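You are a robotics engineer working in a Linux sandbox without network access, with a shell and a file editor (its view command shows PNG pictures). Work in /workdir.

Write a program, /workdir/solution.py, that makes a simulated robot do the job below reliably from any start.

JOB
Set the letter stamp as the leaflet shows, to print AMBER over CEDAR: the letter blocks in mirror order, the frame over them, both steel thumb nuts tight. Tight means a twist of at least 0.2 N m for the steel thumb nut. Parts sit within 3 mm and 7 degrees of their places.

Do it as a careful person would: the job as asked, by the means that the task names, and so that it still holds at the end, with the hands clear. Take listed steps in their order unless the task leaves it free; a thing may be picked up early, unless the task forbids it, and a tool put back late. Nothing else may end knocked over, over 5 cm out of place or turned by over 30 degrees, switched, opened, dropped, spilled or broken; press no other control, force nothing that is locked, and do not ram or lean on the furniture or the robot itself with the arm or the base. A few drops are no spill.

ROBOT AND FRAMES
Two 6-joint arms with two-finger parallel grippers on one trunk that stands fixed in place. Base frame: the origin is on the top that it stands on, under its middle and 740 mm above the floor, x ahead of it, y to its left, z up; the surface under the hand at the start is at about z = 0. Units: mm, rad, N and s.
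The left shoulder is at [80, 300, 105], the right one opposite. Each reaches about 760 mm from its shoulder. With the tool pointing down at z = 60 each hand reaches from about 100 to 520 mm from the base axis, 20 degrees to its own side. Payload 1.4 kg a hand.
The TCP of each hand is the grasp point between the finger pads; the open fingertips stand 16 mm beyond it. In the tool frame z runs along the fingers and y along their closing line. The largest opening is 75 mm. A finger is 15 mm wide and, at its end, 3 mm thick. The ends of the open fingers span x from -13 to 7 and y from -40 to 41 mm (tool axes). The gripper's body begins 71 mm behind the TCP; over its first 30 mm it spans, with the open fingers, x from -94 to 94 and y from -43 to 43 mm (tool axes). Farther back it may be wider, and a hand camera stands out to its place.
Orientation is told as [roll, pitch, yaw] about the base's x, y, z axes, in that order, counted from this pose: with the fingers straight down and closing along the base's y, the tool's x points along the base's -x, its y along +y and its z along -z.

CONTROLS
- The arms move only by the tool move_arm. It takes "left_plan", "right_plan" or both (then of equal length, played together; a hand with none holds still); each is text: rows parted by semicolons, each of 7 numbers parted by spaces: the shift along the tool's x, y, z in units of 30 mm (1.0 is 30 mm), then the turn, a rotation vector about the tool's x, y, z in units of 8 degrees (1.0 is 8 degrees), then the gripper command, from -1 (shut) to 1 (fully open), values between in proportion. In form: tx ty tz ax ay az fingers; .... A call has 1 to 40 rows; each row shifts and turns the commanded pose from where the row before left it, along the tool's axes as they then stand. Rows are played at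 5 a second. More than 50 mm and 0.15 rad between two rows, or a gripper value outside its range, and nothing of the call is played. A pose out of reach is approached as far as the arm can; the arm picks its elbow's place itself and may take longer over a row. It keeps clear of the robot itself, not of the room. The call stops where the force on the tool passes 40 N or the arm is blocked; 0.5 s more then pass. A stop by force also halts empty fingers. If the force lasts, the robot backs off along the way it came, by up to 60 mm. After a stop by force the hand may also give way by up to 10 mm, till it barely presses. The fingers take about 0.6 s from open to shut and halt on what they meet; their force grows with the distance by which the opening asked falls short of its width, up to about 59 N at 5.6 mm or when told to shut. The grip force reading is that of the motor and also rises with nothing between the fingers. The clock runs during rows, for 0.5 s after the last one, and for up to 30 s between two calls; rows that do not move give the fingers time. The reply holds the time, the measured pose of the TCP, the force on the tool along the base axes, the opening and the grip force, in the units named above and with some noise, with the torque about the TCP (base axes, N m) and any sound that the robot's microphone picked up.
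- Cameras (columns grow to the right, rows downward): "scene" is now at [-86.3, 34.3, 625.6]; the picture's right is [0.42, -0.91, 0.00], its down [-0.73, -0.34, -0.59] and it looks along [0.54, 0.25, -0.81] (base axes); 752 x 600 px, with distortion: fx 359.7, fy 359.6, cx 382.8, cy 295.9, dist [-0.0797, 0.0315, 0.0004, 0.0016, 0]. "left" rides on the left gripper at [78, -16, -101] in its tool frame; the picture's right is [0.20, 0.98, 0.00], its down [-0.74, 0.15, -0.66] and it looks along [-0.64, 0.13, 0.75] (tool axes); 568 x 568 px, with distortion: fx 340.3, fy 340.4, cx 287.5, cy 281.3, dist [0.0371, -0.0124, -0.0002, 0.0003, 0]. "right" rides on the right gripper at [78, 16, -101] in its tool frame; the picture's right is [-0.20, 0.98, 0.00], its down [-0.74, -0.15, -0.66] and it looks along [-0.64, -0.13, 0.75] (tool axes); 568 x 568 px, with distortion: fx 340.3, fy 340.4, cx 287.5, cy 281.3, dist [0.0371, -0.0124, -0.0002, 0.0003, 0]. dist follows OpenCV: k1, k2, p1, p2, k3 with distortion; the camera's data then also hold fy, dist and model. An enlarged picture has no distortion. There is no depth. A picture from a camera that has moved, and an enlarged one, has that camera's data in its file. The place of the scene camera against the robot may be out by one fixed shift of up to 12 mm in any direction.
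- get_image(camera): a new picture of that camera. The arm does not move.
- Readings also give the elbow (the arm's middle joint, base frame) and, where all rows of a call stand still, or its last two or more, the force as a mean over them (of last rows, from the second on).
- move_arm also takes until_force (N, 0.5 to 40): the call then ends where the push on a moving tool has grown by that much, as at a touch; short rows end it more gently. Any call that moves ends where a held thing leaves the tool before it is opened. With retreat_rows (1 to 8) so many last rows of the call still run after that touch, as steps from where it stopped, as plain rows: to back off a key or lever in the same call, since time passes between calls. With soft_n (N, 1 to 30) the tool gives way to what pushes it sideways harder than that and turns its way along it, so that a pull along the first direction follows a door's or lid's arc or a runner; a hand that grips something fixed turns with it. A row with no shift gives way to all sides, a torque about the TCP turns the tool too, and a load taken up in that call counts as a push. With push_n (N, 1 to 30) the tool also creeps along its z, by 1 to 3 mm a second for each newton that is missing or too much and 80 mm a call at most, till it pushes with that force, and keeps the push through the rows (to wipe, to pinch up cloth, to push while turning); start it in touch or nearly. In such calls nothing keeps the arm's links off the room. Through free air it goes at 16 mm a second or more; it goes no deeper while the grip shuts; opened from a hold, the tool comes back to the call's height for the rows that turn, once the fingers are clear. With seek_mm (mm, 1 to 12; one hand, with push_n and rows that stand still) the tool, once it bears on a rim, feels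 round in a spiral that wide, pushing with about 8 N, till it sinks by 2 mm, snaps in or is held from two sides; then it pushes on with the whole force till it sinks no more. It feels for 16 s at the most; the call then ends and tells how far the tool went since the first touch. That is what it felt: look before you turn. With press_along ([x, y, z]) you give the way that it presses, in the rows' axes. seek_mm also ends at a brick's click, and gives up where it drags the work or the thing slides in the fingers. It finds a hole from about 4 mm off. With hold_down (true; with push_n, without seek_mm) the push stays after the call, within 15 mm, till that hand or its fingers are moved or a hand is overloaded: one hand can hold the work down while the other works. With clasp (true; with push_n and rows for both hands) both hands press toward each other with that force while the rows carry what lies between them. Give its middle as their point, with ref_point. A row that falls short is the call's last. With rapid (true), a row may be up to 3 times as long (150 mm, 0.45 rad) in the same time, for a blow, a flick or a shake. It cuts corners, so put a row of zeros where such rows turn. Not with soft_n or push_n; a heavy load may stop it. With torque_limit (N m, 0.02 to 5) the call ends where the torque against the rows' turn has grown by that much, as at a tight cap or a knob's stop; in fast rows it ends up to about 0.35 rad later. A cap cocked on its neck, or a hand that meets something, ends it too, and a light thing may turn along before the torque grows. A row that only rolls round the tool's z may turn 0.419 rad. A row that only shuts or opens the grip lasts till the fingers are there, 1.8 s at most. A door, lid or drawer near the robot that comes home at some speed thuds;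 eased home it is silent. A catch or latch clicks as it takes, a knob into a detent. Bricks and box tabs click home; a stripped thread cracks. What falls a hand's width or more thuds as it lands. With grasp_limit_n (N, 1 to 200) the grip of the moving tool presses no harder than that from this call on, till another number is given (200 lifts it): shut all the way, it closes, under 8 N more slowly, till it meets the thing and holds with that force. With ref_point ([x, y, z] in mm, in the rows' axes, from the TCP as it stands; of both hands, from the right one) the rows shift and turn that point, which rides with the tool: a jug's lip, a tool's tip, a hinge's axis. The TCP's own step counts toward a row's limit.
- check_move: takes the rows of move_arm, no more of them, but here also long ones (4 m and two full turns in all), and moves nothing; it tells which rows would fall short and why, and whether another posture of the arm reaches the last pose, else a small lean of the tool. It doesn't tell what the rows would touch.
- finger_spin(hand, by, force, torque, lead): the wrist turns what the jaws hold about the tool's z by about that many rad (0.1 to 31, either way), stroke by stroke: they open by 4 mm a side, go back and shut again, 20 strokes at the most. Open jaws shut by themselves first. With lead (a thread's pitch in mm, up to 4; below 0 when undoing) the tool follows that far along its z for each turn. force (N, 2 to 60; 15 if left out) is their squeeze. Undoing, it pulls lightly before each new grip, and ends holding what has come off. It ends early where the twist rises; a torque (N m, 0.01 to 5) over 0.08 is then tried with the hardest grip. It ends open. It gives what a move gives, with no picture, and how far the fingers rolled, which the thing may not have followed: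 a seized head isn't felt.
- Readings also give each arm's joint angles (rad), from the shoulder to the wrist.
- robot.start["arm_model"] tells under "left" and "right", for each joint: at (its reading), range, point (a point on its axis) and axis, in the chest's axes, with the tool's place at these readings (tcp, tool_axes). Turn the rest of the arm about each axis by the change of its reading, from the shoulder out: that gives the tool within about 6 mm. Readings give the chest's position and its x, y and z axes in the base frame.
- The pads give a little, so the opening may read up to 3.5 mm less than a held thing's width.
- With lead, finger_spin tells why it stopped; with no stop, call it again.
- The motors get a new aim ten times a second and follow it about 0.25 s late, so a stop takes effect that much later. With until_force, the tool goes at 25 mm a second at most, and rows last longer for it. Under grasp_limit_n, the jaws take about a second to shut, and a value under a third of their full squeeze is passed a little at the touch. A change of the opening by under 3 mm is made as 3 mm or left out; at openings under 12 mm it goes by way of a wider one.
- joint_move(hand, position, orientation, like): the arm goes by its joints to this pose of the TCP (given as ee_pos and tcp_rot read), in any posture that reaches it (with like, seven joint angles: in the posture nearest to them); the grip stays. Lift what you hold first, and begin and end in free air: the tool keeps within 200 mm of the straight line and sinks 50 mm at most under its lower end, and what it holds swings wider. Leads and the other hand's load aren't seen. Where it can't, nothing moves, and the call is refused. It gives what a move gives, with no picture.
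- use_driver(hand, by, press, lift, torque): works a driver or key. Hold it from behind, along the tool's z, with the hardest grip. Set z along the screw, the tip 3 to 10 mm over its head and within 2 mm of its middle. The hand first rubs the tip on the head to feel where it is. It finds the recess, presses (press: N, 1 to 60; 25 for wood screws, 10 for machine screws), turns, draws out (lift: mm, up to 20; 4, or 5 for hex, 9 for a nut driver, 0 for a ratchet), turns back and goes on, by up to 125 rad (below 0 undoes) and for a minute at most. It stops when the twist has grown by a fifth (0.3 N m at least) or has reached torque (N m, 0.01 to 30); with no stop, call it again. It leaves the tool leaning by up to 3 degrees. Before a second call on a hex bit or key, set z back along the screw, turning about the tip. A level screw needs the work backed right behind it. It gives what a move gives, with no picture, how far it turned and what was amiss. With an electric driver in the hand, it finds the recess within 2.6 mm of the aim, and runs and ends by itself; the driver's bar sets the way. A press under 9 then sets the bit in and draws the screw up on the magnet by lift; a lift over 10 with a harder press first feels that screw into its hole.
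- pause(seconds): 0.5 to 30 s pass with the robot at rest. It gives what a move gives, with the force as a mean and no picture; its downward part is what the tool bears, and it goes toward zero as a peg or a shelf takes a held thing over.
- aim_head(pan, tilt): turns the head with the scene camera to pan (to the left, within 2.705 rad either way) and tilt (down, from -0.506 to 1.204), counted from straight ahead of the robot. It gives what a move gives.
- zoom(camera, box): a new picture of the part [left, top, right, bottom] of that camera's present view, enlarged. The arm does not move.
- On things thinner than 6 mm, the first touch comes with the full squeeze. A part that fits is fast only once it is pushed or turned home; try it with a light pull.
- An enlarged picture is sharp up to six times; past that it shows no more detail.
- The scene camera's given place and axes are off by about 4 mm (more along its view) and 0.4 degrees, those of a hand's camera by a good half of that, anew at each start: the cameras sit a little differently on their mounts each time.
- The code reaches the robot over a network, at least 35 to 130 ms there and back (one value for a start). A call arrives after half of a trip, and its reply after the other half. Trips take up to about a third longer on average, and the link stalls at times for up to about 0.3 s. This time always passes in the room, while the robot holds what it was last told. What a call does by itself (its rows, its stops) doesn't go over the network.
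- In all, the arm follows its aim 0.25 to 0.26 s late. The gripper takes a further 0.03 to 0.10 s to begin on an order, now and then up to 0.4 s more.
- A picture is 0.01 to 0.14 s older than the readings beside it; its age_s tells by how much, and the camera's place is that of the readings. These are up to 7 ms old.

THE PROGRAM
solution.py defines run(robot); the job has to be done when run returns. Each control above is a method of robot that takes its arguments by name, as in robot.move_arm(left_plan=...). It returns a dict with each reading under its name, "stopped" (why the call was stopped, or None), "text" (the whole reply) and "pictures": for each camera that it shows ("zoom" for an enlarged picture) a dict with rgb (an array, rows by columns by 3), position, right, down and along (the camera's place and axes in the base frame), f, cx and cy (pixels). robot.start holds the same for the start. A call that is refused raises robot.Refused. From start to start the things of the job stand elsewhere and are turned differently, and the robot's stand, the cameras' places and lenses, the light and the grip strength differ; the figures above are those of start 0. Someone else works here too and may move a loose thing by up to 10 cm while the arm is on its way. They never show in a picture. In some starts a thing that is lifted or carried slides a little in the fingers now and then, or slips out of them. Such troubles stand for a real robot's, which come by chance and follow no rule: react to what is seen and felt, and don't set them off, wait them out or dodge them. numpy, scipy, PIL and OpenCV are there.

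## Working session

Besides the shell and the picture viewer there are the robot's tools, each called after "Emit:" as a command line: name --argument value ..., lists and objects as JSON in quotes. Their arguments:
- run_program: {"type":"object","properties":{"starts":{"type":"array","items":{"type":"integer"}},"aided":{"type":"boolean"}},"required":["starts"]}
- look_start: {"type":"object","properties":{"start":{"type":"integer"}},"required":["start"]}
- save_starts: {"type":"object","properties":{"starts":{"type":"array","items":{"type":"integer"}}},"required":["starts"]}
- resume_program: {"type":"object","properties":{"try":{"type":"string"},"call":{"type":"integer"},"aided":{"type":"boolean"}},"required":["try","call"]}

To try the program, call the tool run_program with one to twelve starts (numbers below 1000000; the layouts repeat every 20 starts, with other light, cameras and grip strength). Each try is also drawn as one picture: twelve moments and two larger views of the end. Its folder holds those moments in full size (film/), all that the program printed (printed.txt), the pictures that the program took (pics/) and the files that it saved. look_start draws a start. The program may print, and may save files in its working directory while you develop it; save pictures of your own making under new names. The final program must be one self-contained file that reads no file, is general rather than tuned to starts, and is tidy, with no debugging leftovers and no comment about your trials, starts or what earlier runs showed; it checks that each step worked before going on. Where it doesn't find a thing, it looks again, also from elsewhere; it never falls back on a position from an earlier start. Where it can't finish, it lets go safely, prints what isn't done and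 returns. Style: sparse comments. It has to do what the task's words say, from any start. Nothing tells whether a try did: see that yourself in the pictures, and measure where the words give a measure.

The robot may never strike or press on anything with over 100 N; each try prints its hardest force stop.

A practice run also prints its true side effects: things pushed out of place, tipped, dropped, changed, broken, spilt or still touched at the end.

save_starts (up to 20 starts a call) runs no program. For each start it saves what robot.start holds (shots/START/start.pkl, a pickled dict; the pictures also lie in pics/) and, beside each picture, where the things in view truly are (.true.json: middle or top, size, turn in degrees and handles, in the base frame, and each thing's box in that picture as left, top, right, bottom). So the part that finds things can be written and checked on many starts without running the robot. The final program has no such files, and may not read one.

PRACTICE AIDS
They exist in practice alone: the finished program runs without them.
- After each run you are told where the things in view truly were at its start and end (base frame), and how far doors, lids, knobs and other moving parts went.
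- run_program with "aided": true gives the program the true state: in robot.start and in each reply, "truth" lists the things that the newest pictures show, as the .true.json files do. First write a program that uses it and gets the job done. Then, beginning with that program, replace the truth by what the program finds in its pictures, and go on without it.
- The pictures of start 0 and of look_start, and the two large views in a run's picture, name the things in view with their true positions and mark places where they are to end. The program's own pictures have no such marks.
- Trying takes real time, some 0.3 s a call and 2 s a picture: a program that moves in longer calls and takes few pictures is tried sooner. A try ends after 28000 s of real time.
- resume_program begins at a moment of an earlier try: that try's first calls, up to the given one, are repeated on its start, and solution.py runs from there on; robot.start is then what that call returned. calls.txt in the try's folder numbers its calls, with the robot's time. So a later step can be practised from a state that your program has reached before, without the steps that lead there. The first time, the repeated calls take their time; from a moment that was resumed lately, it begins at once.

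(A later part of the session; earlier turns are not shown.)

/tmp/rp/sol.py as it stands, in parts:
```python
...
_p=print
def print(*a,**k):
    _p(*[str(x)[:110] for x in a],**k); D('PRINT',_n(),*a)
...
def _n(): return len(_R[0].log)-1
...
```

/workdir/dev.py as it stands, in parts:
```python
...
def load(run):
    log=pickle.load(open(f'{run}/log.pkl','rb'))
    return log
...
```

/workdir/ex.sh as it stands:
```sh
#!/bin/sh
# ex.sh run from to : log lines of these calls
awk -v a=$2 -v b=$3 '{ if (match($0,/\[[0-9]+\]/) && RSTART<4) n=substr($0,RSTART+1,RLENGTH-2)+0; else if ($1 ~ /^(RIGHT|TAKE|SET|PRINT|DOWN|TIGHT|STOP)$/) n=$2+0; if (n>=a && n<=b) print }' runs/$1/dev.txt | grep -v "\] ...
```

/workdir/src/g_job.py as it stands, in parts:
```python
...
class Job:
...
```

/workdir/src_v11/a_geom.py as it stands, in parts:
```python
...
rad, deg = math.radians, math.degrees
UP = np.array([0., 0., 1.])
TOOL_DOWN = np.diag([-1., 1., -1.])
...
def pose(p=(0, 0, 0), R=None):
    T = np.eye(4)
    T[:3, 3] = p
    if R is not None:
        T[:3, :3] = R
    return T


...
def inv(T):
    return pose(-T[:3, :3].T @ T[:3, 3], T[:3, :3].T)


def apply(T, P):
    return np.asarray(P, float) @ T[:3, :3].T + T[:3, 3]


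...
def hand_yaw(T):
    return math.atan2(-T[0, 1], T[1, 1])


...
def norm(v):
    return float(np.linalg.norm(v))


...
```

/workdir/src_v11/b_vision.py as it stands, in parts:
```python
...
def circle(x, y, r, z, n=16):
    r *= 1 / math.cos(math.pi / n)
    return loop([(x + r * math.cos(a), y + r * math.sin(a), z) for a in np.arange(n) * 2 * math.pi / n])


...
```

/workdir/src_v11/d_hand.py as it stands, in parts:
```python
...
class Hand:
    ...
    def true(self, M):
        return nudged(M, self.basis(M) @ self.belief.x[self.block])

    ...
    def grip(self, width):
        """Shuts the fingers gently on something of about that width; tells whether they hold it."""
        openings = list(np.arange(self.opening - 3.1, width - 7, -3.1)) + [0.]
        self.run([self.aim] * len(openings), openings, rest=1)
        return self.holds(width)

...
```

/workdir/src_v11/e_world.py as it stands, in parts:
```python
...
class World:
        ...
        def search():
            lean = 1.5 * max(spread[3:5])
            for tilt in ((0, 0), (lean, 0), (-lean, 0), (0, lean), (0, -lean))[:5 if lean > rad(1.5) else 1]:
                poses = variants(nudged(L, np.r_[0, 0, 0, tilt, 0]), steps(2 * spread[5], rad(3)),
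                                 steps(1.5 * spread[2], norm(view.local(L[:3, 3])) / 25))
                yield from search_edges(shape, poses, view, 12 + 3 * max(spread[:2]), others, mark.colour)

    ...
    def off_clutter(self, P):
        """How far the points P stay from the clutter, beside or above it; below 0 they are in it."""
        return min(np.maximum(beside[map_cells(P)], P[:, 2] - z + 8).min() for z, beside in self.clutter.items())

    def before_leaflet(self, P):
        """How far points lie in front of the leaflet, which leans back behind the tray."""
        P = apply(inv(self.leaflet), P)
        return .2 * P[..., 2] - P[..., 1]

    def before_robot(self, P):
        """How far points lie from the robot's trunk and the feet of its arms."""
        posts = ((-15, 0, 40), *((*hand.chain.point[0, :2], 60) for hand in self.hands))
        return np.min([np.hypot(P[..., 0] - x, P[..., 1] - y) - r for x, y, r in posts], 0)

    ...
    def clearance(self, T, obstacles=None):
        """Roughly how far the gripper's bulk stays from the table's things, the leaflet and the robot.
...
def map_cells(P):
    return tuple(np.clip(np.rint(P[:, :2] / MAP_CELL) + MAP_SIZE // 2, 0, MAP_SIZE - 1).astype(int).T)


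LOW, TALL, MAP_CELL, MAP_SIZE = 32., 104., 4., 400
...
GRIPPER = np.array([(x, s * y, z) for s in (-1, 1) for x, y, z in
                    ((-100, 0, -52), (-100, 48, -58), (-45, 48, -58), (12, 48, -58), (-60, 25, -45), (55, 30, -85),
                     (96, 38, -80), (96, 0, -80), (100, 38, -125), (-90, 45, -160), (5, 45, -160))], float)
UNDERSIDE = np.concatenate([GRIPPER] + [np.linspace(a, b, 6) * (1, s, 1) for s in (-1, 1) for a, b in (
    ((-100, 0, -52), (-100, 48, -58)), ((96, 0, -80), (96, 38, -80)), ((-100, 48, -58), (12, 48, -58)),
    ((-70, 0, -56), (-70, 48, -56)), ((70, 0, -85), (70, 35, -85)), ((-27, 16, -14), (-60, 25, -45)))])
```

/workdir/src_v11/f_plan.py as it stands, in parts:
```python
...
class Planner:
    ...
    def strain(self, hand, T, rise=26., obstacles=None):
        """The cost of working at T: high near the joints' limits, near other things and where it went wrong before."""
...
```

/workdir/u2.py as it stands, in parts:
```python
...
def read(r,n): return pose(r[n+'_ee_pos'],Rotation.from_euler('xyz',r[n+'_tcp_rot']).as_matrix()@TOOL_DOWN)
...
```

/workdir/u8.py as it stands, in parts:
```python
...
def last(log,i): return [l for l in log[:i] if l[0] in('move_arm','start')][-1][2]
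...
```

```bash
cd /workdir && ./ex.sh 063_start79 220 236 200; echo; ./ex.sh 063_start79 760 900 170 | grep -v "in_hand\|sight" | head -60;  echo; ./ex.sh 063_start80 280 318 200
```

```text
 [220] sight left holder [-0.06, 0.07, -0.08, -0.03, 0.02, 0.02]), 0.93, 338) 0.1
 [220] in_hand C [0.49 -0.09 -0.38 0.07 0.77 -0.02] 0.96 52
 [222] sight left holder [-0.23, -0.06, 0.02, -0.03, 0.02, -0.06]), 0.93, 334) 0.2
 [222] in_hand C [0.53 -0.12 -0.44 0.08 0.78 -0.02] 0.95 53
 [222] settled [0.26 0.14 -0.14 -0.19 0.3 0.17]
 try 223 [0.5, 0.7, 2.1]
 [224] sight left holder [-0.44, -0.15, -0.16, 0.03, -0.02, -0.06]), 0.93, 322) 0.2
 [224] in_hand C [0.54 -0.11 -0.48 0.1 0.71 -0.02] 0.95 32
 [227] sight left holder [0.68, 0.43, 0.32, -0.01, -0.02, 0. ]), 0.93, 333) 0.1
SET 227 C
TAKE 227 E left lean 7
 [230] sight left tray [-0.25, 0.73, 1.68, -0.08, -0.43, 0.17]), 0.91, 206) 0.1
 [230] find E [-0.01 0.03 0. 0. 0. -1.67] 0.8
 [232] sight left tray [-0.28, 0.17, 0.22, 0.06, -0.06, 0.05]), 0.9, 205) 0.1
 [232] find E [-0.08 0.01 0. 0. -0. -0.39] 0.8
 [232] settled [0.17 1.21 0.38 0.26 -0.27 -0.46]
PRINT 233 Looking again: something is in the way to the letter E

 [761] grip 24.9 True
 [774] settled [-0.26 -0.74 0.52 0.13 -0.05 0.25]
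 try 775 [-1.0, 1.6, 17.6]
 [782] settled [0. -0.59 0.28 0.13 0. 0.05]
 try 783 [-1.1, -0.8, 23.7]
 [790] settled [0.46 0.02 0.82 -0.07 -0.22 0.09]
 try 791 [-2.6, -2.2, 22.2]
 [804] settled [0.1 -0.39 0.55 0.19 -0.08 0.22]
 try 805 [-1.0, -0.4, 21.3]
 [812] settled [0.05 -0.59 0.94 -0.05 -0.17 -0.06]
 try 813 [-1.6, -0.5, 22.5]
 [824] settled [0.55 0.55 0.93 0.24 -0.19 -0.04]
 try 825 [-2.2, 1.9, 23.4]
DOWN 827 nut slid 1.7
TAKE 836 nut left lean 21
 [838] find nut [0.58 -3.19 -0. -0. -0. 0.09] 0.2
 [840] find nut [-0.31 -0.1 0. 0. 0. -0. ] 0.1
 [840] settled [-0.77 -0.03 0.05 0.15 0.05 0.12]
 [842] grip 24.6 True
 [855] settled [0.74 0.32 -1.2 0.22 0.1 0.16]
 try 856 [-2.5, -1.0, 25.3]
 [863] settled [-0.19 0.63 -1.14 0.06 -0.12 -0.05]
 try 864 [-1.0, 0.9, 23.8]
 [867] settled [0.06 -0.14 -0. 0.06 0.02 0.19]
 try 868 [-1.9, -0.3, 23.3]
 [871] settled [-0.27 0.07 1.03 -0.15 0.09 -0.16]
 try 872 [-1.1, -0.7, 22.6]
 [883] settled [0.04 -0.67 -0.07 -0.05 -0.12 -0.12]
 try 884 [-2.0, 1.3, 25.9]
 [889] settled [-0.11 -0.67 0.45 -0.09 -0.16 0.03]
 try 890 [-0.1, 1.5, -2.8]
 [894] seat 12 nut True [0.07 0.07 7.53 -0.53 0.64 -0. ] 0.84 56 
SET 894 nut
 [900] settled [-1.02 0.79 -0.36 -0.09 -0.09 0.13]

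 [283] sight left holder [-0.18, -0.17, 0.51, 0.02, -0. , 0. ]), 0.91, 177) 0.1
 [283] seat 10 frame True [0.54 -0.32 0.36 -0.15 -0.11 0.03] 0.95 189 
SET 283 frame
TAKE 283 nut left lean 14
 [285] sight left tray [-0.33, -0.15, 1.06, 0.81, -0.74, 0.19]), 0.88, 95) 0.1
 [285] find nut [-0.43 0.11 0. -0. -0. 0. ] 0.2
 [287] sight left tray [0.24, 0.08, 0.45, 0.13, -0.1 , 0.02]), 0.87, 94) 0.1
 [287] find nut [0.25 0.09 0. 0. -0. 0.02] 0.1
 [287] settled [0.2 -0.4 3.16 -0.03 -0.25 0.13]
 [289] grip 24.7 True
 [290] sight left tray [-1.59, 0.53, 0.87, 0.57, -0.15, 0.24]), 0.89, 87) 0.1
 [291] in_hand nut standing [0.08 0.09 0.02 0.02 0.03 -0. ] 0.93 44
 STOP 293 stopped in row 11 (left hand): the held thing left the tool; the commanded pose is now the measured one clock: 511.4 | left_ee_pos: [357.6, 98.4, 82.7] | left_tcp_rot: [0.044, -0.199, -1.569
PRINT 293 Looking again: the left hand stopped: stopped in row 11 (left hand): the held thing left the tool; the commanded pose is now the measured one
 [301] sight head tray [-0.16, -0.05, 0.77, 0.01, -0.29, 0.01]), 1.0, 211) 0.2
 [302] sight head holder [-0.5 , 0.09, -1.61, 0.2 , 0.63, 0.19]), 0.86, 644) 0.9
 [302] seat 10 frame True [-0.5 -0.71 1.06 0.25 0.33 0.14] 0.99 324 
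 [303] gather REBMARADECfLPKn {'nut': 1, 'letter': 1}
 [304] gather REBMARADECfLPKnTn {}
 survey R(273.4,138.0,12.0,-89) E(273.5,122.2,12.0,-88) B(273.9,107.0,12.0,-89) M(274.5,91.1,12.0,-89) A(274.9,75.5,12.0,-89) R(239.5,137.3,12.0,-89) A(239.8,121.6,12.0,-89) D(240.0,106.1,12.0,-89) E(
 [306] sight left tray [0.62, -0.34, -0.08, -0.45, -0.09, 0.14]), 0.89, 246) 0.2
TAKE 306 nut left lean 0
 [308] sight left tray [-0.37, -0.7 , -0.61, -0.18, 0.23, -0.12]), 0.89, 163) 0.1
 [308] find nut [-0.05 -0.16 0.01 -0. -0. -0. ] 0.2
 [308] settled [-0.56 -0.59 -2.12 -0.14 0.36 -0.16]
 [310] grip 24.7 True
 [311] sight left tray [0.01, 0.1 , -0.3 , 0.07, 0.05, -0.03]), 0.93, 128) 0.1
 [312] in_hand nut standing [-0.41 0.16 0.03 0.01 0.04 -0. ] 0.76 44
 [315] sight left holder [-0.48, -0.56, 0.3 , -0.27, 0.19, 0.09]), 0.78, 345) 0.9
 [316] sight left holder [0.49, -0.04, -0.23, 0.03, 0.19, -0.11]), 0.84, 348) 0.9
 [316] in_hand nut [0.1 -0.05 0.01 -0.02 0.51 0. ] 0.77 43
 [318] sight left holder [-0.55, -0.59, 0.45, 0.11, -0.09, -0.1 ]), 0.89, 313) 0.8
 [318] in_hand nut [0.19 -0.06 -0.04 -0.03 0.83 0.01] 0.78 42
```

```bash
cd /workdir && grep "survey" runs/063_start86/dev.txt | grep -o "nut([^)]*)" | tr '\n' ' '; echo; grep "survey" runs/063_start87/dev.txt | grep -o "nut([^)]*)" | tr '\n' ' '; echo; cat multi.py; ./py - <<'E'
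import pickle
log=pickle.load(open('runs/063_start79/log.pkl','rb'))
for i in range(228,237):
    n,k,r=log[i]; print(i,n,r.get('left_ee_pos'),r.get('left_tcp_rot'),r.get('left_wrist_force'),r.get('left_width'),r.get('left_joint angles'), str(k)[:200])
E
```

```text
nut(399.2,90.9,6.2,0) nut(401.2,148.7,6.2,-0) nut(401.0,91.7,6.2,0) nut(402.9,149.6,6.2,-0) nut(207.0,152.1,27.6,-126) nut(331.7,124.7,6.2,-0) nut(207.0,152.4,27.7,-126) nut(130.9,49.4,27.5,-126) 
nut(467.1,-105.6,6.2,0) nut(462.8,-47.8,6.2,-0) nut(449.1,-100.2,6.2,0) nut(444.6,-42.4,6.2,-0) nut(448.3,-100.2,6.2,0) nut(374.8,-18.3,6.2,0) nut(122.7,44.2,28.1,5) nut(250.1,56.4,28.2,5) 
"""multi.py scale half cols run:idx ... (negative idx: no overlay)"""
from show import *
scale=float(sys.argv[1]); half=int(sys.argv[2]); cols=int(sys.argv[3]); ims=[]; run=None
for a in sys.argv[4:]:
    if ':' in a: run,a=a.split(':')
    ims.append(show('runs/'+run,abs(int(a)),scale,half,int(a)>0))
sheet(ims,'/tmp/a.png',cols,[a[-6:] for a in sys.argv[4:]])
228 move_arm [312.2, -99.9, 62.8] [0.002, -0.181, -1.598] [3.4, -4.0, 1.2] 27.0 [1.025, 0.873, 0.0, 0.806, 1.307, 1.473, -0.567] {'left_plan': '0.00678 -0.01222 -0.23753 0.00000 0.00000 0.00000 -0.28000;0.01158 -0.24285 0.01283 0.01561 0.01671 0.38307 -0.28000;-0.00448 -0.24846 0.01358 0.01705 0.01598 0.39122 -0.28000;-0.02203 
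229 move_arm [312.2, -99.9, 62.9] [0.002, -0.181, -1.598] [2.2, -4.0, 0.5] 27.0 [1.025, 0.873, 0.0, 0.806, 1.307, 1.473, -0.567] {'left_plan': '0.00000 0.00000 0.00000 0.00000 0.00000 0.00000 -0.28000'}
230 get_image None None None None None {'camera': 'left'}
231 move_arm [312.4, -102.5, 59.2] [0.003, -0.188, -1.63] [2.1, -2.7, 0.7] 27.0 [1.026, 0.874, 0.0, 0.82, 1.29, 1.468, -0.593] {'left_plan': '-0.03726 -0.00051 -0.19650 0.00000 0.00000 0.00000 -0.28000;-0.03433 -0.05386 0.05710 -0.09318 0.06169 0.02035 -0.28000;-0.03498 -0.05449 0.05610 -0.09318 0.06169 0.02035 -0.28000;0.000
232 get_image None None None None None {'camera': 'left'}
233 move_arm [309.8, -105.6, 52.1] [-0.009, -0.225, -1.637] [0.5, 1.7, 16.5] 27.0 [1.023, 0.841, 0.0, 0.908, 1.213, 1.435, -0.602] {'left_plan': '0.02936 -0.00036 0.15232 0.00000 0.00000 0.00000 -0.28000;0.02936 -0.00036 0.15232 0.00000 0.00000 0.00000 -0.28000;0.02936 -0.00036 0.15232 0.00000 0.00000 0.00000 -0.28000;0.02936 -0.
234 move_arm [309.8, -105.6, 52.1] [-0.009, -0.225, -1.637] [1.1, 2.4, 16.1] 27.0 [1.023, 0.841, 0.0, 0.908, 1.213, 1.435, -0.602] {'left_plan': '0.00000 0.00000 0.00000 0.00000 0.00000 0.00000 -0.28000;0.00000 0.00000 0.00000 0.00000 0.00000 0.00000 -0.28000;0.00000 0.00000 0.00000 0.00000 0.00000 0.00000 -0.28000'}
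235 move_arm [309.3, -106.2, 54.8] [-0.014, -0.232, -1.637] [0.9, 1.3, 2.4] 33.9 [1.023, 0.84, 0.0, 0.899, 1.218, 1.426, -0.604] {'left_plan': '0.00000 0.00000 0.00000 0.00000 0.00000 0.00000 -0.18667;0.00000 0.00000 0.00000 0.00000 0.00000 0.00000 -0.09333;0.00000 0.00000 0.00000 0.00000 0.00000 0.00000 -0.09333'}
236 move_arm [312.0, -104.9, 74.2] [0.002, -0.202, -1.637] [-4.3, 4.7, -1.0] 33.9 [1.026, 0.885, 0.0, 0.738, 1.351, 1.456, -0.6] {'left_plan': '-0.02836 0.00035 -0.14710 0.00000 0.00000 0.00000 -0.09333;-0.02836 0.00035 -0.14710 0.00000 0.00000 0.00000 -0.09333;-0.02836 0.00035 -0.14710 0.00000 0.00000 0.00000 -0.09333;-0.02836
```

```bash
cd /workdir && ./py multi.py 1.0 284 3 063_start79:230 232 824 -824 883 889 && cat show.py | head -50
```

```text
"""show.py run out scale half  idx... : overlays round the fingertips"""
import sys
exec(''.join(open(f).read() for f in sorted(__import__('glob').glob('src/*.py'))))
from dev import *
def shape_of(n):
    n=n.lstrip('*'); return dict(SHAPES,holder=HOLDER,tray=TRAY)[n]
def getview(run,i):
    F=[f for f in pickle.load(open(run+'/fits.pkl','rb')) if f[0]==i]
    v=View(pic(run,i),(.045,.08))
    if not F: return v,[],None
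    f=F[-1]; v.T=f[1]
    if f[3] is not None:
        for h in finger_hulls(f[3]): v.cover(apply(f[5],h),.55*v.f[0]/140)
    return v,f[4],f[5]
def show(run,i,scale,half,over=True,gain=1.3):
    v,parts,T=getview(run,i); v.rgb=pic(run,i)['rgb'].astype(np.float32)*gain
    items=[(shape_of(n),U,Shape.joined([(shape_of(m),W) for m,W in parts if W is not U and m!=n[1:] and not m.startswith("*")])) for n,U in parts if "*"+n not in dict(parts)]
    im=draw(v,items if over else [],scale)
    if half and T is not None:
        u,w=v.project(apply(T,(0,0,20))); u,w=int(u*scale),int(w*scale); h=int(half*scale)
        im=im[max(0,w-h):w+h,max(0,u-h):u+h]
    return im
if __name__=='__main__':
    run=sys.argv[1]; scale=float(sys.argv[2]); half=int(sys.argv[3]); I=sys.argv[4:]
    sheet([show('runs/'+run,abs(int(i)),scale,half,int(i)>0) for i in I],'/tmp/a.png',3 if len(I)!=4 else 2,I)
```

View /tmp/a.png

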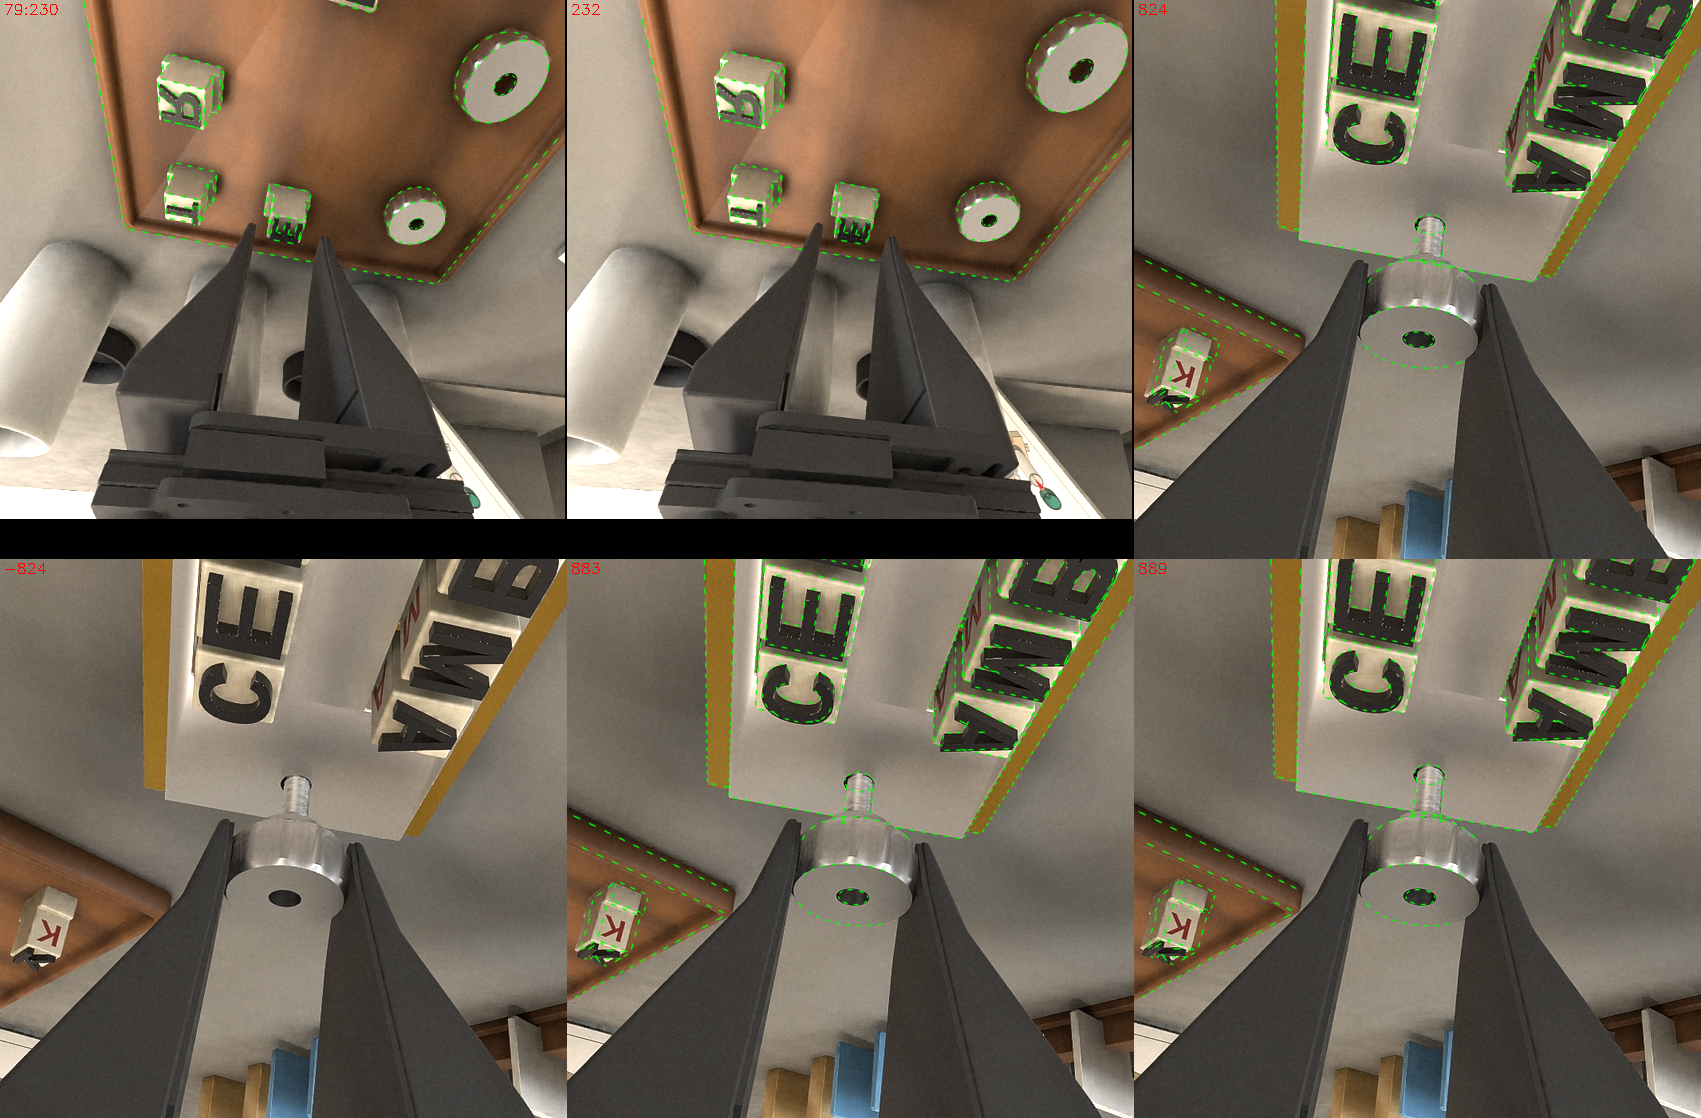

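```bash
cd /workdir && cat replay.py && cat > /tmp/x30.py <<'E'
_tk=Job.take
def _tk2(self,hand,part,grip):
    if _n()>=227:
        T=part.T@grip.T; w=self.world
        P=apply(T,GRIPPER); _p(np.round(np.c_[P,w.clutter[TALL][map_cells(P)],w.clutter[LOW][map_cells(P)]],0))
        _p('clear',w.clearance(T),'strain',self.planner.strain(hand,T),T[:3,3])
        im=np.dstack([(w.clutter[TALL]<0)*255,(w.clutter[LOW]<0)*255,0*w.clutter[LOW]]).astype(np.uint8)
        im=cv2.resize(im[200:350,100:300],None,fx=5,fy=5,interpolation=cv2.INTER_NEAREST)
        for p in P: cv2.circle(im,(int((p[1]/4+100)*5),int(p[0]/4*5)),3,(0,0,255),-1)
        for x in (203,293,383): cv2.circle(im,(int((-175/4+100)*5),int(x/4*5)),int(22/4*5),(255,255,255),1)
        cv2.imwrite('/tmp/a.png',im[::-1,::-1]); raise SystemExit
    _tk(self,hand,part,grip)
Job.take=_tk2
E
./py replay.py 063_start79 /tmp/x30.py 2>&1 | tail -32
```

```text
"""replay.py RUN [extra.py]: runs the present sources on the logged replies of a run"""
import sys,glob,os
import dev
class Fake:
    class Refused(Exception): pass
    def __init__(s,run):
        s.run=run; s.log=dev.load(run); s.i=0; s.start=dict(s.log[0][2])
    def __getattr__(s,n):
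        def f(**k):
            s.i+=1
            if s.i>=len(s.log) or s.log[s.i][0]!=n: raise SystemExit('replay ends at %d: %s'%(s.i,n))
            r=dict(s.log[s.i][2])
            if r.get('pictures'): r['pictures']={list(r['pictures'])[0]:dev.pic(s.run,s.i)}
            return r
        return f
if __name__=='__main__':
    run=os.path.abspath('runs/'+sys.argv[1])
    src=''.join(open(f).read() for f in sorted(glob.glob('src/*.py'))+['devlog.py']+sys.argv[2:])
    os.makedirs('/tmp/rp',exist_ok=True); os.chdir('/tmp/rp'); open('sol.py','w').write(src)
    g={'__name__':'sol'}; exec(compile(src,'sol.py','exec'),g); g['run'](Fake(run))
[[ 306. -185.   99.  -26.    4.]
 [ 258. -182.  105.    6.   -9.]
 [ 260. -127.   98.   14.   33.]
 [ 262.  -71.   91.   70.   60.]
 [ 282. -145.   87.    8.   13.]
 [ 282.  -26.  113.  120.   98.]
 [ 276.   15.  103.  141.  127.]
 [ 314.   13.  103.  153.  146.]
 [ 276.   24.  147.  146.  133.]
 [ 262. -160.  205.    4.    4.]
 [ 265.  -65.  193.   78.   62.]
 [ 306. -185.   99.  -26.    4.]
 [ 354. -186.  105.   -6.  -17.]
 [ 356. -131.   98.   20.   29.]
 [ 358.  -75.   91.   75.   86.]
 [ 332. -147.   87.    4.   23.]
 [ 342.  -28.  113.  116.  134.]
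 [ 351.   12.  103.  158.  172.]
 [ 314.   13.  103.  153.  146.]
 [ 352.   21.  147.  162.  180.]
 [ 352. -163.  205.   -4.   -4.]
 [ 355.  -69.  193.   79.   93.]]
clear -0.3903876327512634 strain 8.48505934313991 [309.43 -91.67  35.04]
calls 228 pics 106
```

View /tmp/a.png

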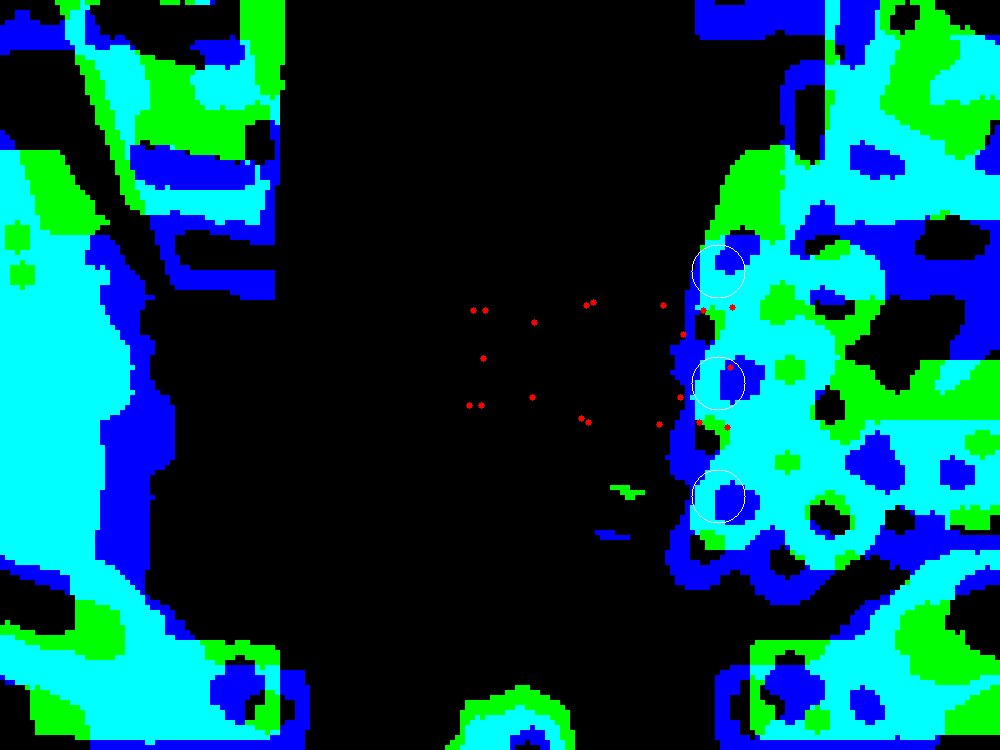

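```bash
cd /workdir && ls; ls shots | tr '\n' ' '; grep -l "in the way" runs/0[3-6]*/dev.txt; cat dev.py | head -60
```

```text
base0.py
bench.py
build.sh
dev.py
dev.txt
devlog.py
dimfit.py
ed.py
ex.sh
exp_arm.py
lg.sh
mont.py
multi.py
pics
py
rc.sh
replay.py
runs
shots
show.py
sm.sh
solution.py
src
src_old
src_v10
src_v11
src_v2
src_v3
src_v4
src_v5
src_v6
src_v7
src_v8
src_v9
start0
summ.py
t1.py
t2.py
t3.py
t4.py
t5.py
t6.py
t7.py
t8.py
t9.py
u1.py
u10.py
u11.py
u12.py
u13.py
u14.py
u15.py
u2.py
u3.py
u4.py
u5.py
u6.py
u7.py
u8.py
u9.py
v1.py
v2.py
v3.py
w1.py
w10.py
w11.py
w12.py
w13.py
w14.py
w15.py
w16.py
w17.py
w18.py
w19.py
w2.py
w3.py
w4.py
w5.py
w6.py
w7.py
w8.py
w9.py
x1.py
x10.py
x2.py
x21.py
x22.py
x3.py
x4.py
x5.py
x6.py
x7.py
x8.py
x9.py
x_done.py
y1.py
y2.py
y3.py
0 1 10 1000 1001 1002 1003 1004 1005 1006 1007 1008 1009 1010 1011 1012 1013 1014 1015 1016 1017 1018 1019 1020 1021 1022 1023 1024 1025 1026 1027 1028 1029 1030 1031 1032 1033 1034 1035 1036 1037 1038 1039 11 12 13 14 15 16 17 18 19 2 3 4 5 6 7 8 9 runs/041_start20/dev.txt
runs/041_start25/dev.txt
runs/041_start36/dev.txt
runs/045_start20/dev.txt
runs/051_start62/dev.txt
runs/063_start79/dev.txt
import pickle, json, glob, os, numpy as np, cv2
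from PIL import Image
np.set_printoptions(precision=2,suppress=True,linewidth=200)
def load(run):
    log=pickle.load(open(f'{run}/log.pkl','rb'))
    return log
def pic(run,i,log=None):
    f=glob.glob(f'{run}/pics/{i:03d}_*.png')[0]
    p=json.load(open(f[:-4]+'.json'))
    p={k:(np.array(v) if isinstance(v,list) else v) for k,v in p.items()}
    p['rgb']=np.array(Image.open(f).convert('RGB'))
    return p
def draw(view,items,scale=1,col=(0,255,0)):
    im=np.clip(view.rgb,0,255).astype(np.uint8)
    im=cv2.resize(im,None,fx=scale,fy=scale,interpolation=cv2.INTER_CUBIC)
    for it in items:
        shape,T=it[:2]
        P,h=shape.marks(view,T,it[2] if len(it)>2 else ())
        R=T[:3,:3];t=T[:3,3]
        a=view.project((P-h*.5)@R.T+t); b=view.project((P+h*.5)@R.T+t)
        for p,q in zip(a,b):
            cv2.line(im,tuple(np.rint(((p+.5)*scale-.5)*16).astype(int)),tuple(np.rint(((q+.5)*scale-.5)*16).astype(int)),col,1,cv2.LINE_AA,4)
    return im
def sheet(ims,out,cols=3,labels=None):
    w=max(i.shape[1] for i in ims);h=max(i.shape[0] for i in ims)
    W=np.zeros((h*((len(ims)+cols-1)//cols),w*cols,3),np.uint8)
    for k,i in enumerate(ims):
        i=np.ascontiguousarray(i if i.ndim==3 else np.dstack([i]*3))
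        if labels is not None: cv2.putText(i,str(labels[k]),(3,14),0,.5,(255,0,0),1)
        W[h*(k//cols):h*(k//cols)+i.shape[0],w*(k%cols):w*(k%cols)+i.shape[1]]=i
    Image.fromarray(W).save(out)
_maps={}
def pic(run,i):
    if run not in _maps:
        log=load(run)
        files=[f for f in sorted(glob.glob(f'{run}/pics/*.png'),key=lambda f:int(os.path.basename(f).split('_')[0])) if not os.path.basename(f).startswith('000')]
        idx=[i for i,l in enumerate(log) if i and l[2].get('pictures')]
        files=files[len(files)-len(idx):]
        _maps[run]=(dict(zip(idx,files)),log)
    m,log=_maps[run]
    p=dict(list(log[i][2]['pictures'].values())[0])
    p['rgb']=np.array(Image.open(m[i]).convert('RGB'))
    return p
```

```bash
cd /workdir && ls shots/19/pics shots/19; ./py - <<'E'
import json,glob
for f in glob.glob('shots/19/pics/*.true.json'):
    d=json.load(open(f)); d=d if isinstance(d,list) else d.get('things',d)
    for t in d:
        if 'letter' not in str(t.get('name')): print(f[-22:],{k:v for k,v in t.items() if k!='box'})
E
grep -h "in the way" runs/041_start20/dev.txt runs/041_start25/dev.txt runs/041_start36/dev.txt runs/045_start20/dev.txt runs/051_start62/dev.txt
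```

```text
shots/19:
pics
start.pkl

shots/19/pics:
000_left.json
000_left.png
000_left.true.json
000_right.json
000_right.png
000_right.true.json
000_scene.json
000_scene.png
000_scene.true.json
cs/000_scene.true.json {'name': 'locking frame', 'centre': [382.0, 90.0, 21.0], 'size': [156.0, 59.0, 6.0], 'yaw': -92.0, 'tilt': 0, 'foot_top_z': [18.0, 24.0]}
cs/000_scene.true.json {'name': 'steel thumb nut', 'centre': [378.0, -28.0, 14.0], 'size': [26.0, 26.0, 16.0], 'yaw': 88.0, 'tilt': 0, 'foot_top_z': [6.0, 22.0]}
cs/000_scene.true.json {'name': 'steel thumb nut', 'centre': [376.0, -86.0, 14.0], 'size': [26.0, 26.0, 16.0], 'yaw': 88.0, 'tilt': 0, 'foot_top_z': [6.0, 22.0]}
cs/000_scene.true.json {'name': 'end cup', 'centre': [373.0, -260.0, 11.0], 'size': [58.0, 58.0, 22.0], 'yaw': -90.0, 'tilt': 0, 'foot_top_z': [0.0, 22.0]}
cs/000_scene.true.json {'name': 'mould pipe', 'centre': [383.0, -175.0, 50.0], 'size': [50.0, 50.0, 100.0], 'yaw': -90.0, 'tilt': 0, 'foot_top_z': [0.0, 100.0]}
cs/000_right.true.json {'name': 'locking frame', 'centre': [382.0, 90.0, 21.0], 'size': [156.0, 59.0, 6.0], 'yaw': -92.0, 'tilt': 0, 'foot_top_z': [18.0, 24.0]}
cs/000_right.true.json {'name': 'steel thumb nut', 'centre': [378.0, -28.0, 14.0], 'size': [26.0, 26.0, 16.0], 'yaw': 88.0, 'tilt': 0, 'foot_top_z': [6.0, 22.0]}
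cs/000_right.true.json {'name': 'steel thumb nut', 'centre': [376.0, -86.0, 14.0], 'size': [26.0, 26.0, 16.0], 'yaw': 88.0, 'tilt': 0, 'foot_top_z': [6.0, 22.0]}
cs/000_right.true.json {'name': 'end cup', 'centre': [373.0, -260.0, 11.0], 'size': [58.0, 58.0, 22.0], 'yaw': -90.0, 'tilt': 0, 'foot_top_z': [0.0, 22.0]}
cs/000_right.true.json {'name': 'mould pipe', 'centre': [383.0, -175.0, 50.0], 'size': [50.0, 50.0, 100.0], 'yaw': -90.0, 'tilt': 0, 'foot_top_z': [0.0, 100.0]}
ics/000_left.true.json {'name': 'locking frame', 'centre': [382.0, 90.0, 21.0], 'size': [156.0, 59.0, 6.0], 'yaw': -92.0, 'tilt': 0, 'foot_top_z': [18.0, 24.0]}
ics/000_left.true.json {'name': 'steel thumb nut', 'centre': [378.0, -28.0, 14.0], 'size': [26.0, 26.0, 16.0], 'yaw': 88.0, 'tilt': 0, 'foot_top_z': [6.0, 22.0]}
ics/000_left.true.json {'name': 'steel thumb nut', 'centre': [376.0, -86.0, 14.0], 'size': [26.0, 26.0, 16.0], 'yaw': 88.0, 'tilt': 0, 'foot_top_z': [6.0, 22.0]}
ics/000_left.true.json {'name': 'end cup', 'centre': [373.0, -260.0, 11.0], 'size': [58.0, 58.0, 22.0], 'yaw': -90.0, 'tilt': 0, 'foot_top_z': [0.0, 22.0]}
ics/000_left.true.json {'name': 'mould pipe', 'centre': [383.0, -175.0, 50.0], 'size': [50.0, 50.0, 100.0], 'yaw': -90.0, 'tilt': 0, 'foot_top_z': [0.0, 100.0]}
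PRINT 230 Looking again: something is in the way to the fallen letter
PRINT 287 Looking again: something is in the way to the fallen letter
PRINT 440 Looking again: something is in the way to the fallen letter
PRINT 490 Looking again: something is in the way to the fallen letter
PRINT 603 Looking again: something is in the way to the fallen letter
PRINT 666 Looking again: something is in the way to the fallen letter
PRINT 955 Looking again: something is in the way to the fallen nut
PRINT 977 Looking again: something is in the way to the fallen nut
PRINT 1018 Looking again: something is in the way to the fallen nut
PRINT 355 Looking again: something is in the way to the frame
PRINT 373 Looking again: something is in the way to the frame
PRINT 393 Looking again: something is in the way to the frame
PRINT 413 Looking again: something is in the way to the frame
PRINT 433 Looking again: something is in the way to the frame
PRINT 453 Looking again: something is in the way to the frame
PRINT 473 Looking again: something is in the way to the frame
PRINT 493 Looking again: something is in the way to the frame
PRINT 511 Looking again: something is in the way to the frame
PRINT 531 Looking again: something is in the way to the frame
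PRINT 549 Looking again: something is in the way to the frame
PRINT 569 Looking again: something is in the way to the frame
PRINT 25 Looking again: something is in the way to the fallen letter
PRINT 50 Looking again: something is in the way to the fallen letter
PRINT 74 Looking again: something is in the way to the fallen letter
PRINT 99 Looking again: something is in the way to the fallen letter
PRINT 204 Looking again: something is in the way to the fallen letter
PRINT 296 Looking again: something is in the way to the fallen letter
PRINT 415 Looking again: something is in the way to the fallen letter
PRINT 419 Looking again: something is in the way of the frame
```

```bash
cd /workdir && cat > /tmp/pipes.py <<'E'
import sys,glob,json,pickle,re
exec(''.join(open(f).read() for f in sorted(glob.glob('src/*.py'))))
def pipes(start):
    P=set()
    for s in (start%20,start%20+1000,start%20+1020):
      for f in glob.glob('shots/%d/pics/*.true.json'%s):
        d=json.load(open(f)); d=d if isinstance(d,list) else d.get('things',d)
        P|={tuple(t['centre'][:2]) for t in d if t.get('name')=='mould pipe'}
    return sorted(P)
DENSE=np.concatenate([UNDERSIDE]+[np.linspace((-100,y,-52-abs(y)/8),(-55,y*.6,-50),6) for y in (-40,-20,0,20,40)])
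for run in sys.argv[1:]:
    st=int(re.search(r'start(\d+)',run)[1]); P=pipes(st)
    if not P: print(run,'no pipes known'); continue
    x0=max(p[0] for p in P); x0=433 if x0 in (343,253) else 383 if x0 in (293,203) else x0
    C=np.array([(x0-90*i,P[0][1]) for i in range(3)])
    log=pickle.load(open('runs/%s/log.pkl'%run,'rb')); F=pickle.load(open('runs/%s/fits.pkl'%run,'rb'))
    corr={}; F={f[0]:f for f in F}; last={}; out=[]
    for i,(n,k,r) in enumerate(log):
        for s in ('left','right'):
            if s+'_ee_pos' in r: last[s]=pose(r[s+'_ee_pos'],Rotation.from_euler('xyz',r[s+'_tcp_rot']).as_matrix()@TOOL_DOWN)
        if i in F and k.get('camera') in ('left','right') and F[i][5] is not None: corr[k['camera']]=inv(last[k['camera']])@F[i][5]
        for s in ('left','right'):
            if s+'_plan' in k and s in corr:
                T=last[s]@corr[s]; Q=apply(T,DENSE)
                d=np.maximum(np.linalg.norm(Q[:,None,:2]-C,axis=2).min(1)-25,Q[:,2]-100).min()
                if d<12: out.append((round(d),i,s[0],r[s+'_wrist_force'][2]))
    print(run,P[0],sorted(out)[:3])
E
./py /tmp/pipes.py $(ls runs | grep -E "^0(4[7-9]|5[01]|63)_")
```

```text
047_start49 (383.0, -175.0) []
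047_start50 (343.0, -225.0) []
047_start51 (433.0, -325.0) []
047_start52 (343.0, -225.0) []
047_start53 (433.0, -325.0) []
047_start54 (343.0, -225.0) []
047_start55 (343.0, -225.0) []
047_start56 (343.0, -225.0) [(5, 519, 'r', 3.8), (6, 518, 'r', 0.9)]
048_start57 no pipes known
048_start58 (343.0, -325.0) []
048_start59 (383.0, -175.0) [(9, 728, 'l', 0.8), (10, 727, 'l', 0.1)]
048_start60 (343.0, -225.0) []
048_start61 (433.0, -325.0) []
048_start72 (343.0, -225.0) []
048_start73 (433.0, -325.0) []
048_start75 (343.0, -225.0) []
049_start60 (343.0, -225.0) []
049_start61 (433.0, -325.0) []
050_start61 (433.0, -325.0) []
051_start62 (343.0, -325.0) []
051_start63 (343.0, -225.0) []
051_start64 (343.0, -325.0) []
051_start65 (343.0, -225.0) [(11, 408, 'r', 0.8), (12, 409, 'r', 0.5)]
051_start66 no pipes known
051_start67 (343.0, -225.0) [(5, 813, 'r', 0.7), (7, 812, 'r', 0.4)]
051_start68 no pipes known
051_start69 (383.0, -175.0) []
051_start70 (343.0, -225.0) [(4, 130, 'r', 1.0), (5, 131, 'r', -0.6), (10, 134, 'r', -2.4)]
051_start71 (433.0, -325.0) []
051_start74 (343.0, -225.0) []
051_start76 (343.0, -225.0) [(6, 418, 'r', 0.0), (8, 417, 'r', -0.1)]
063_start77 no pipes known
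063_start78 (343.0, -325.0) []
063_start79 (383.0, -175.0) [(6, 228, 'l', 1.2), (6, 233, 'l', 16.5), (6, 234, 'l', 16.1)]
063_start80 (343.0, -225.0) []
063_start81 (433.0, -325.0) []
063_start82 (343.0, -325.0) []
063_start83 (343.0, -225.0) []
063_start84 (343.0, -325.0) []
063_start85 (343.0, -225.0) []
063_start86 no pipes known
063_start87 (343.0, -225.0) []
063_start88 no pipes known
```

```bash
cd /workdir && cat > /tmp/x31.py <<'E'
G2=np.r_[GRIPPER,[(-72,0,-50),(-75,30,-53),(-75,-30,-53)]]
def clear2(self,T,obstacles=None):
    if obstacles is not None: return _cl(self,T,obstacles)
    P=apply(T,G2)
    room=min(P[:,2].min()-48,self.before_leaflet(P).min(),self.before_robot(P).min())
    if room<-15: return -math.inf
    apart=self.off_clutter(P-6*UP)
    return min(room,apart,2.5*apart-7.5)
_cl=World.clearance
_rt=Planner.route
_seen=set()
def _rt2(self,part,*a):
    r=_rt(self,part,*a)
    World.clearance=clear2
    q=_rt(self,part,*a)
    World.clearance=_cl
    if r.hand and (abs(q.cost-r.cost)>1 or q.hand is not r.hand or q.grip.lean!=r.grip.lean):
        f=lambda l:'%s lean %d yaw %.0f last %d cost %.1f'%(l.hand.side[0],l.grip.lean,deg(hand_yaw(part.T@l.grip.T)),l.last,l.cost) if l.hand else None
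        s='%s(%.0f,%.0f) %s -> %s'%(part.name,*part.T[:2,3],f(r),f(q))
        _p('CMP',_n(),s)
    return r
Planner.route=_rt2
E
nproc; for r in 063_start79 063_start80 063_start83 063_start85 063_start87 063_start78; do (mkdir -p /tmp/rp_$r; sed "s#/tmp/rp#/tmp/rp_$r#g" replay.py > /tmp/replay_$r.py; PYTHONPATH=. ./py /tmp/replay_$r.py $r /tmp/x31.py > /tmp/cmp_$r.txt 2>&1) & done; wait; tail -n 25 /tmp/cmp_063*
```

```text
2
==> /tmp/cmp_063_start78.txt <==
Traceback (most recent call last):
  File "/tmp/replay_063_start78.py", line 3, in <module>
    import dev
  File "/workdir/dev.py", line 1, in <module>
    import pickle, json, glob, os, numpy as np, cv2
ModuleNotFoundError: No module named 'cv2'

==> /tmp/cmp_063_start79.txt <==
Traceback (most recent call last):
  File "/tmp/replay_063_start79.py", line 3, in <module>
    import dev
  File "/workdir/dev.py", line 1, in <module>
    import pickle, json, glob, os, numpy as np, cv2
ModuleNotFoundError: No module named 'cv2'

==> /tmp/cmp_063_start80.txt <==
Traceback (most recent call last):
  File "/tmp/replay_063_start80.py", line 3, in <module>
    import dev
  File "/workdir/dev.py", line 1, in <module>
    import pickle, json, glob, os, numpy as np, cv2
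ModuleNotFoundError: No module named 'cv2'

==> /tmp/cmp_063_start83.txt <==
Traceback (most recent call last):
  File "/tmp/replay_063_start83.py", line 3, in <module>
    import dev
  File "/workdir/dev.py", line 1, in <module>
    import pickle, json, glob, os, numpy as np, cv2
ModuleNotFoundError: No module named 'cv2'

==> /tmp/cmp_063_start85.txt <==
Traceback (most recent call last):
  File "/tmp/replay_063_start85.py", line 3, in <module>
    import dev
  File "/workdir/dev.py", line 1, in <module>
    import pickle, json, glob, os, numpy as np, cv2
ModuleNotFoundError: No module named 'cv2'

==> /tmp/cmp_063_start87.txt <==
Traceback (most recent call last):
  File "/tmp/replay_063_start87.py", line 3, in <module>
    import dev
  File "/workdir/dev.py", line 1, in <module>
    import pickle, json, glob, os, numpy as np, cv2
ModuleNotFoundError: No module named 'cv2'
```

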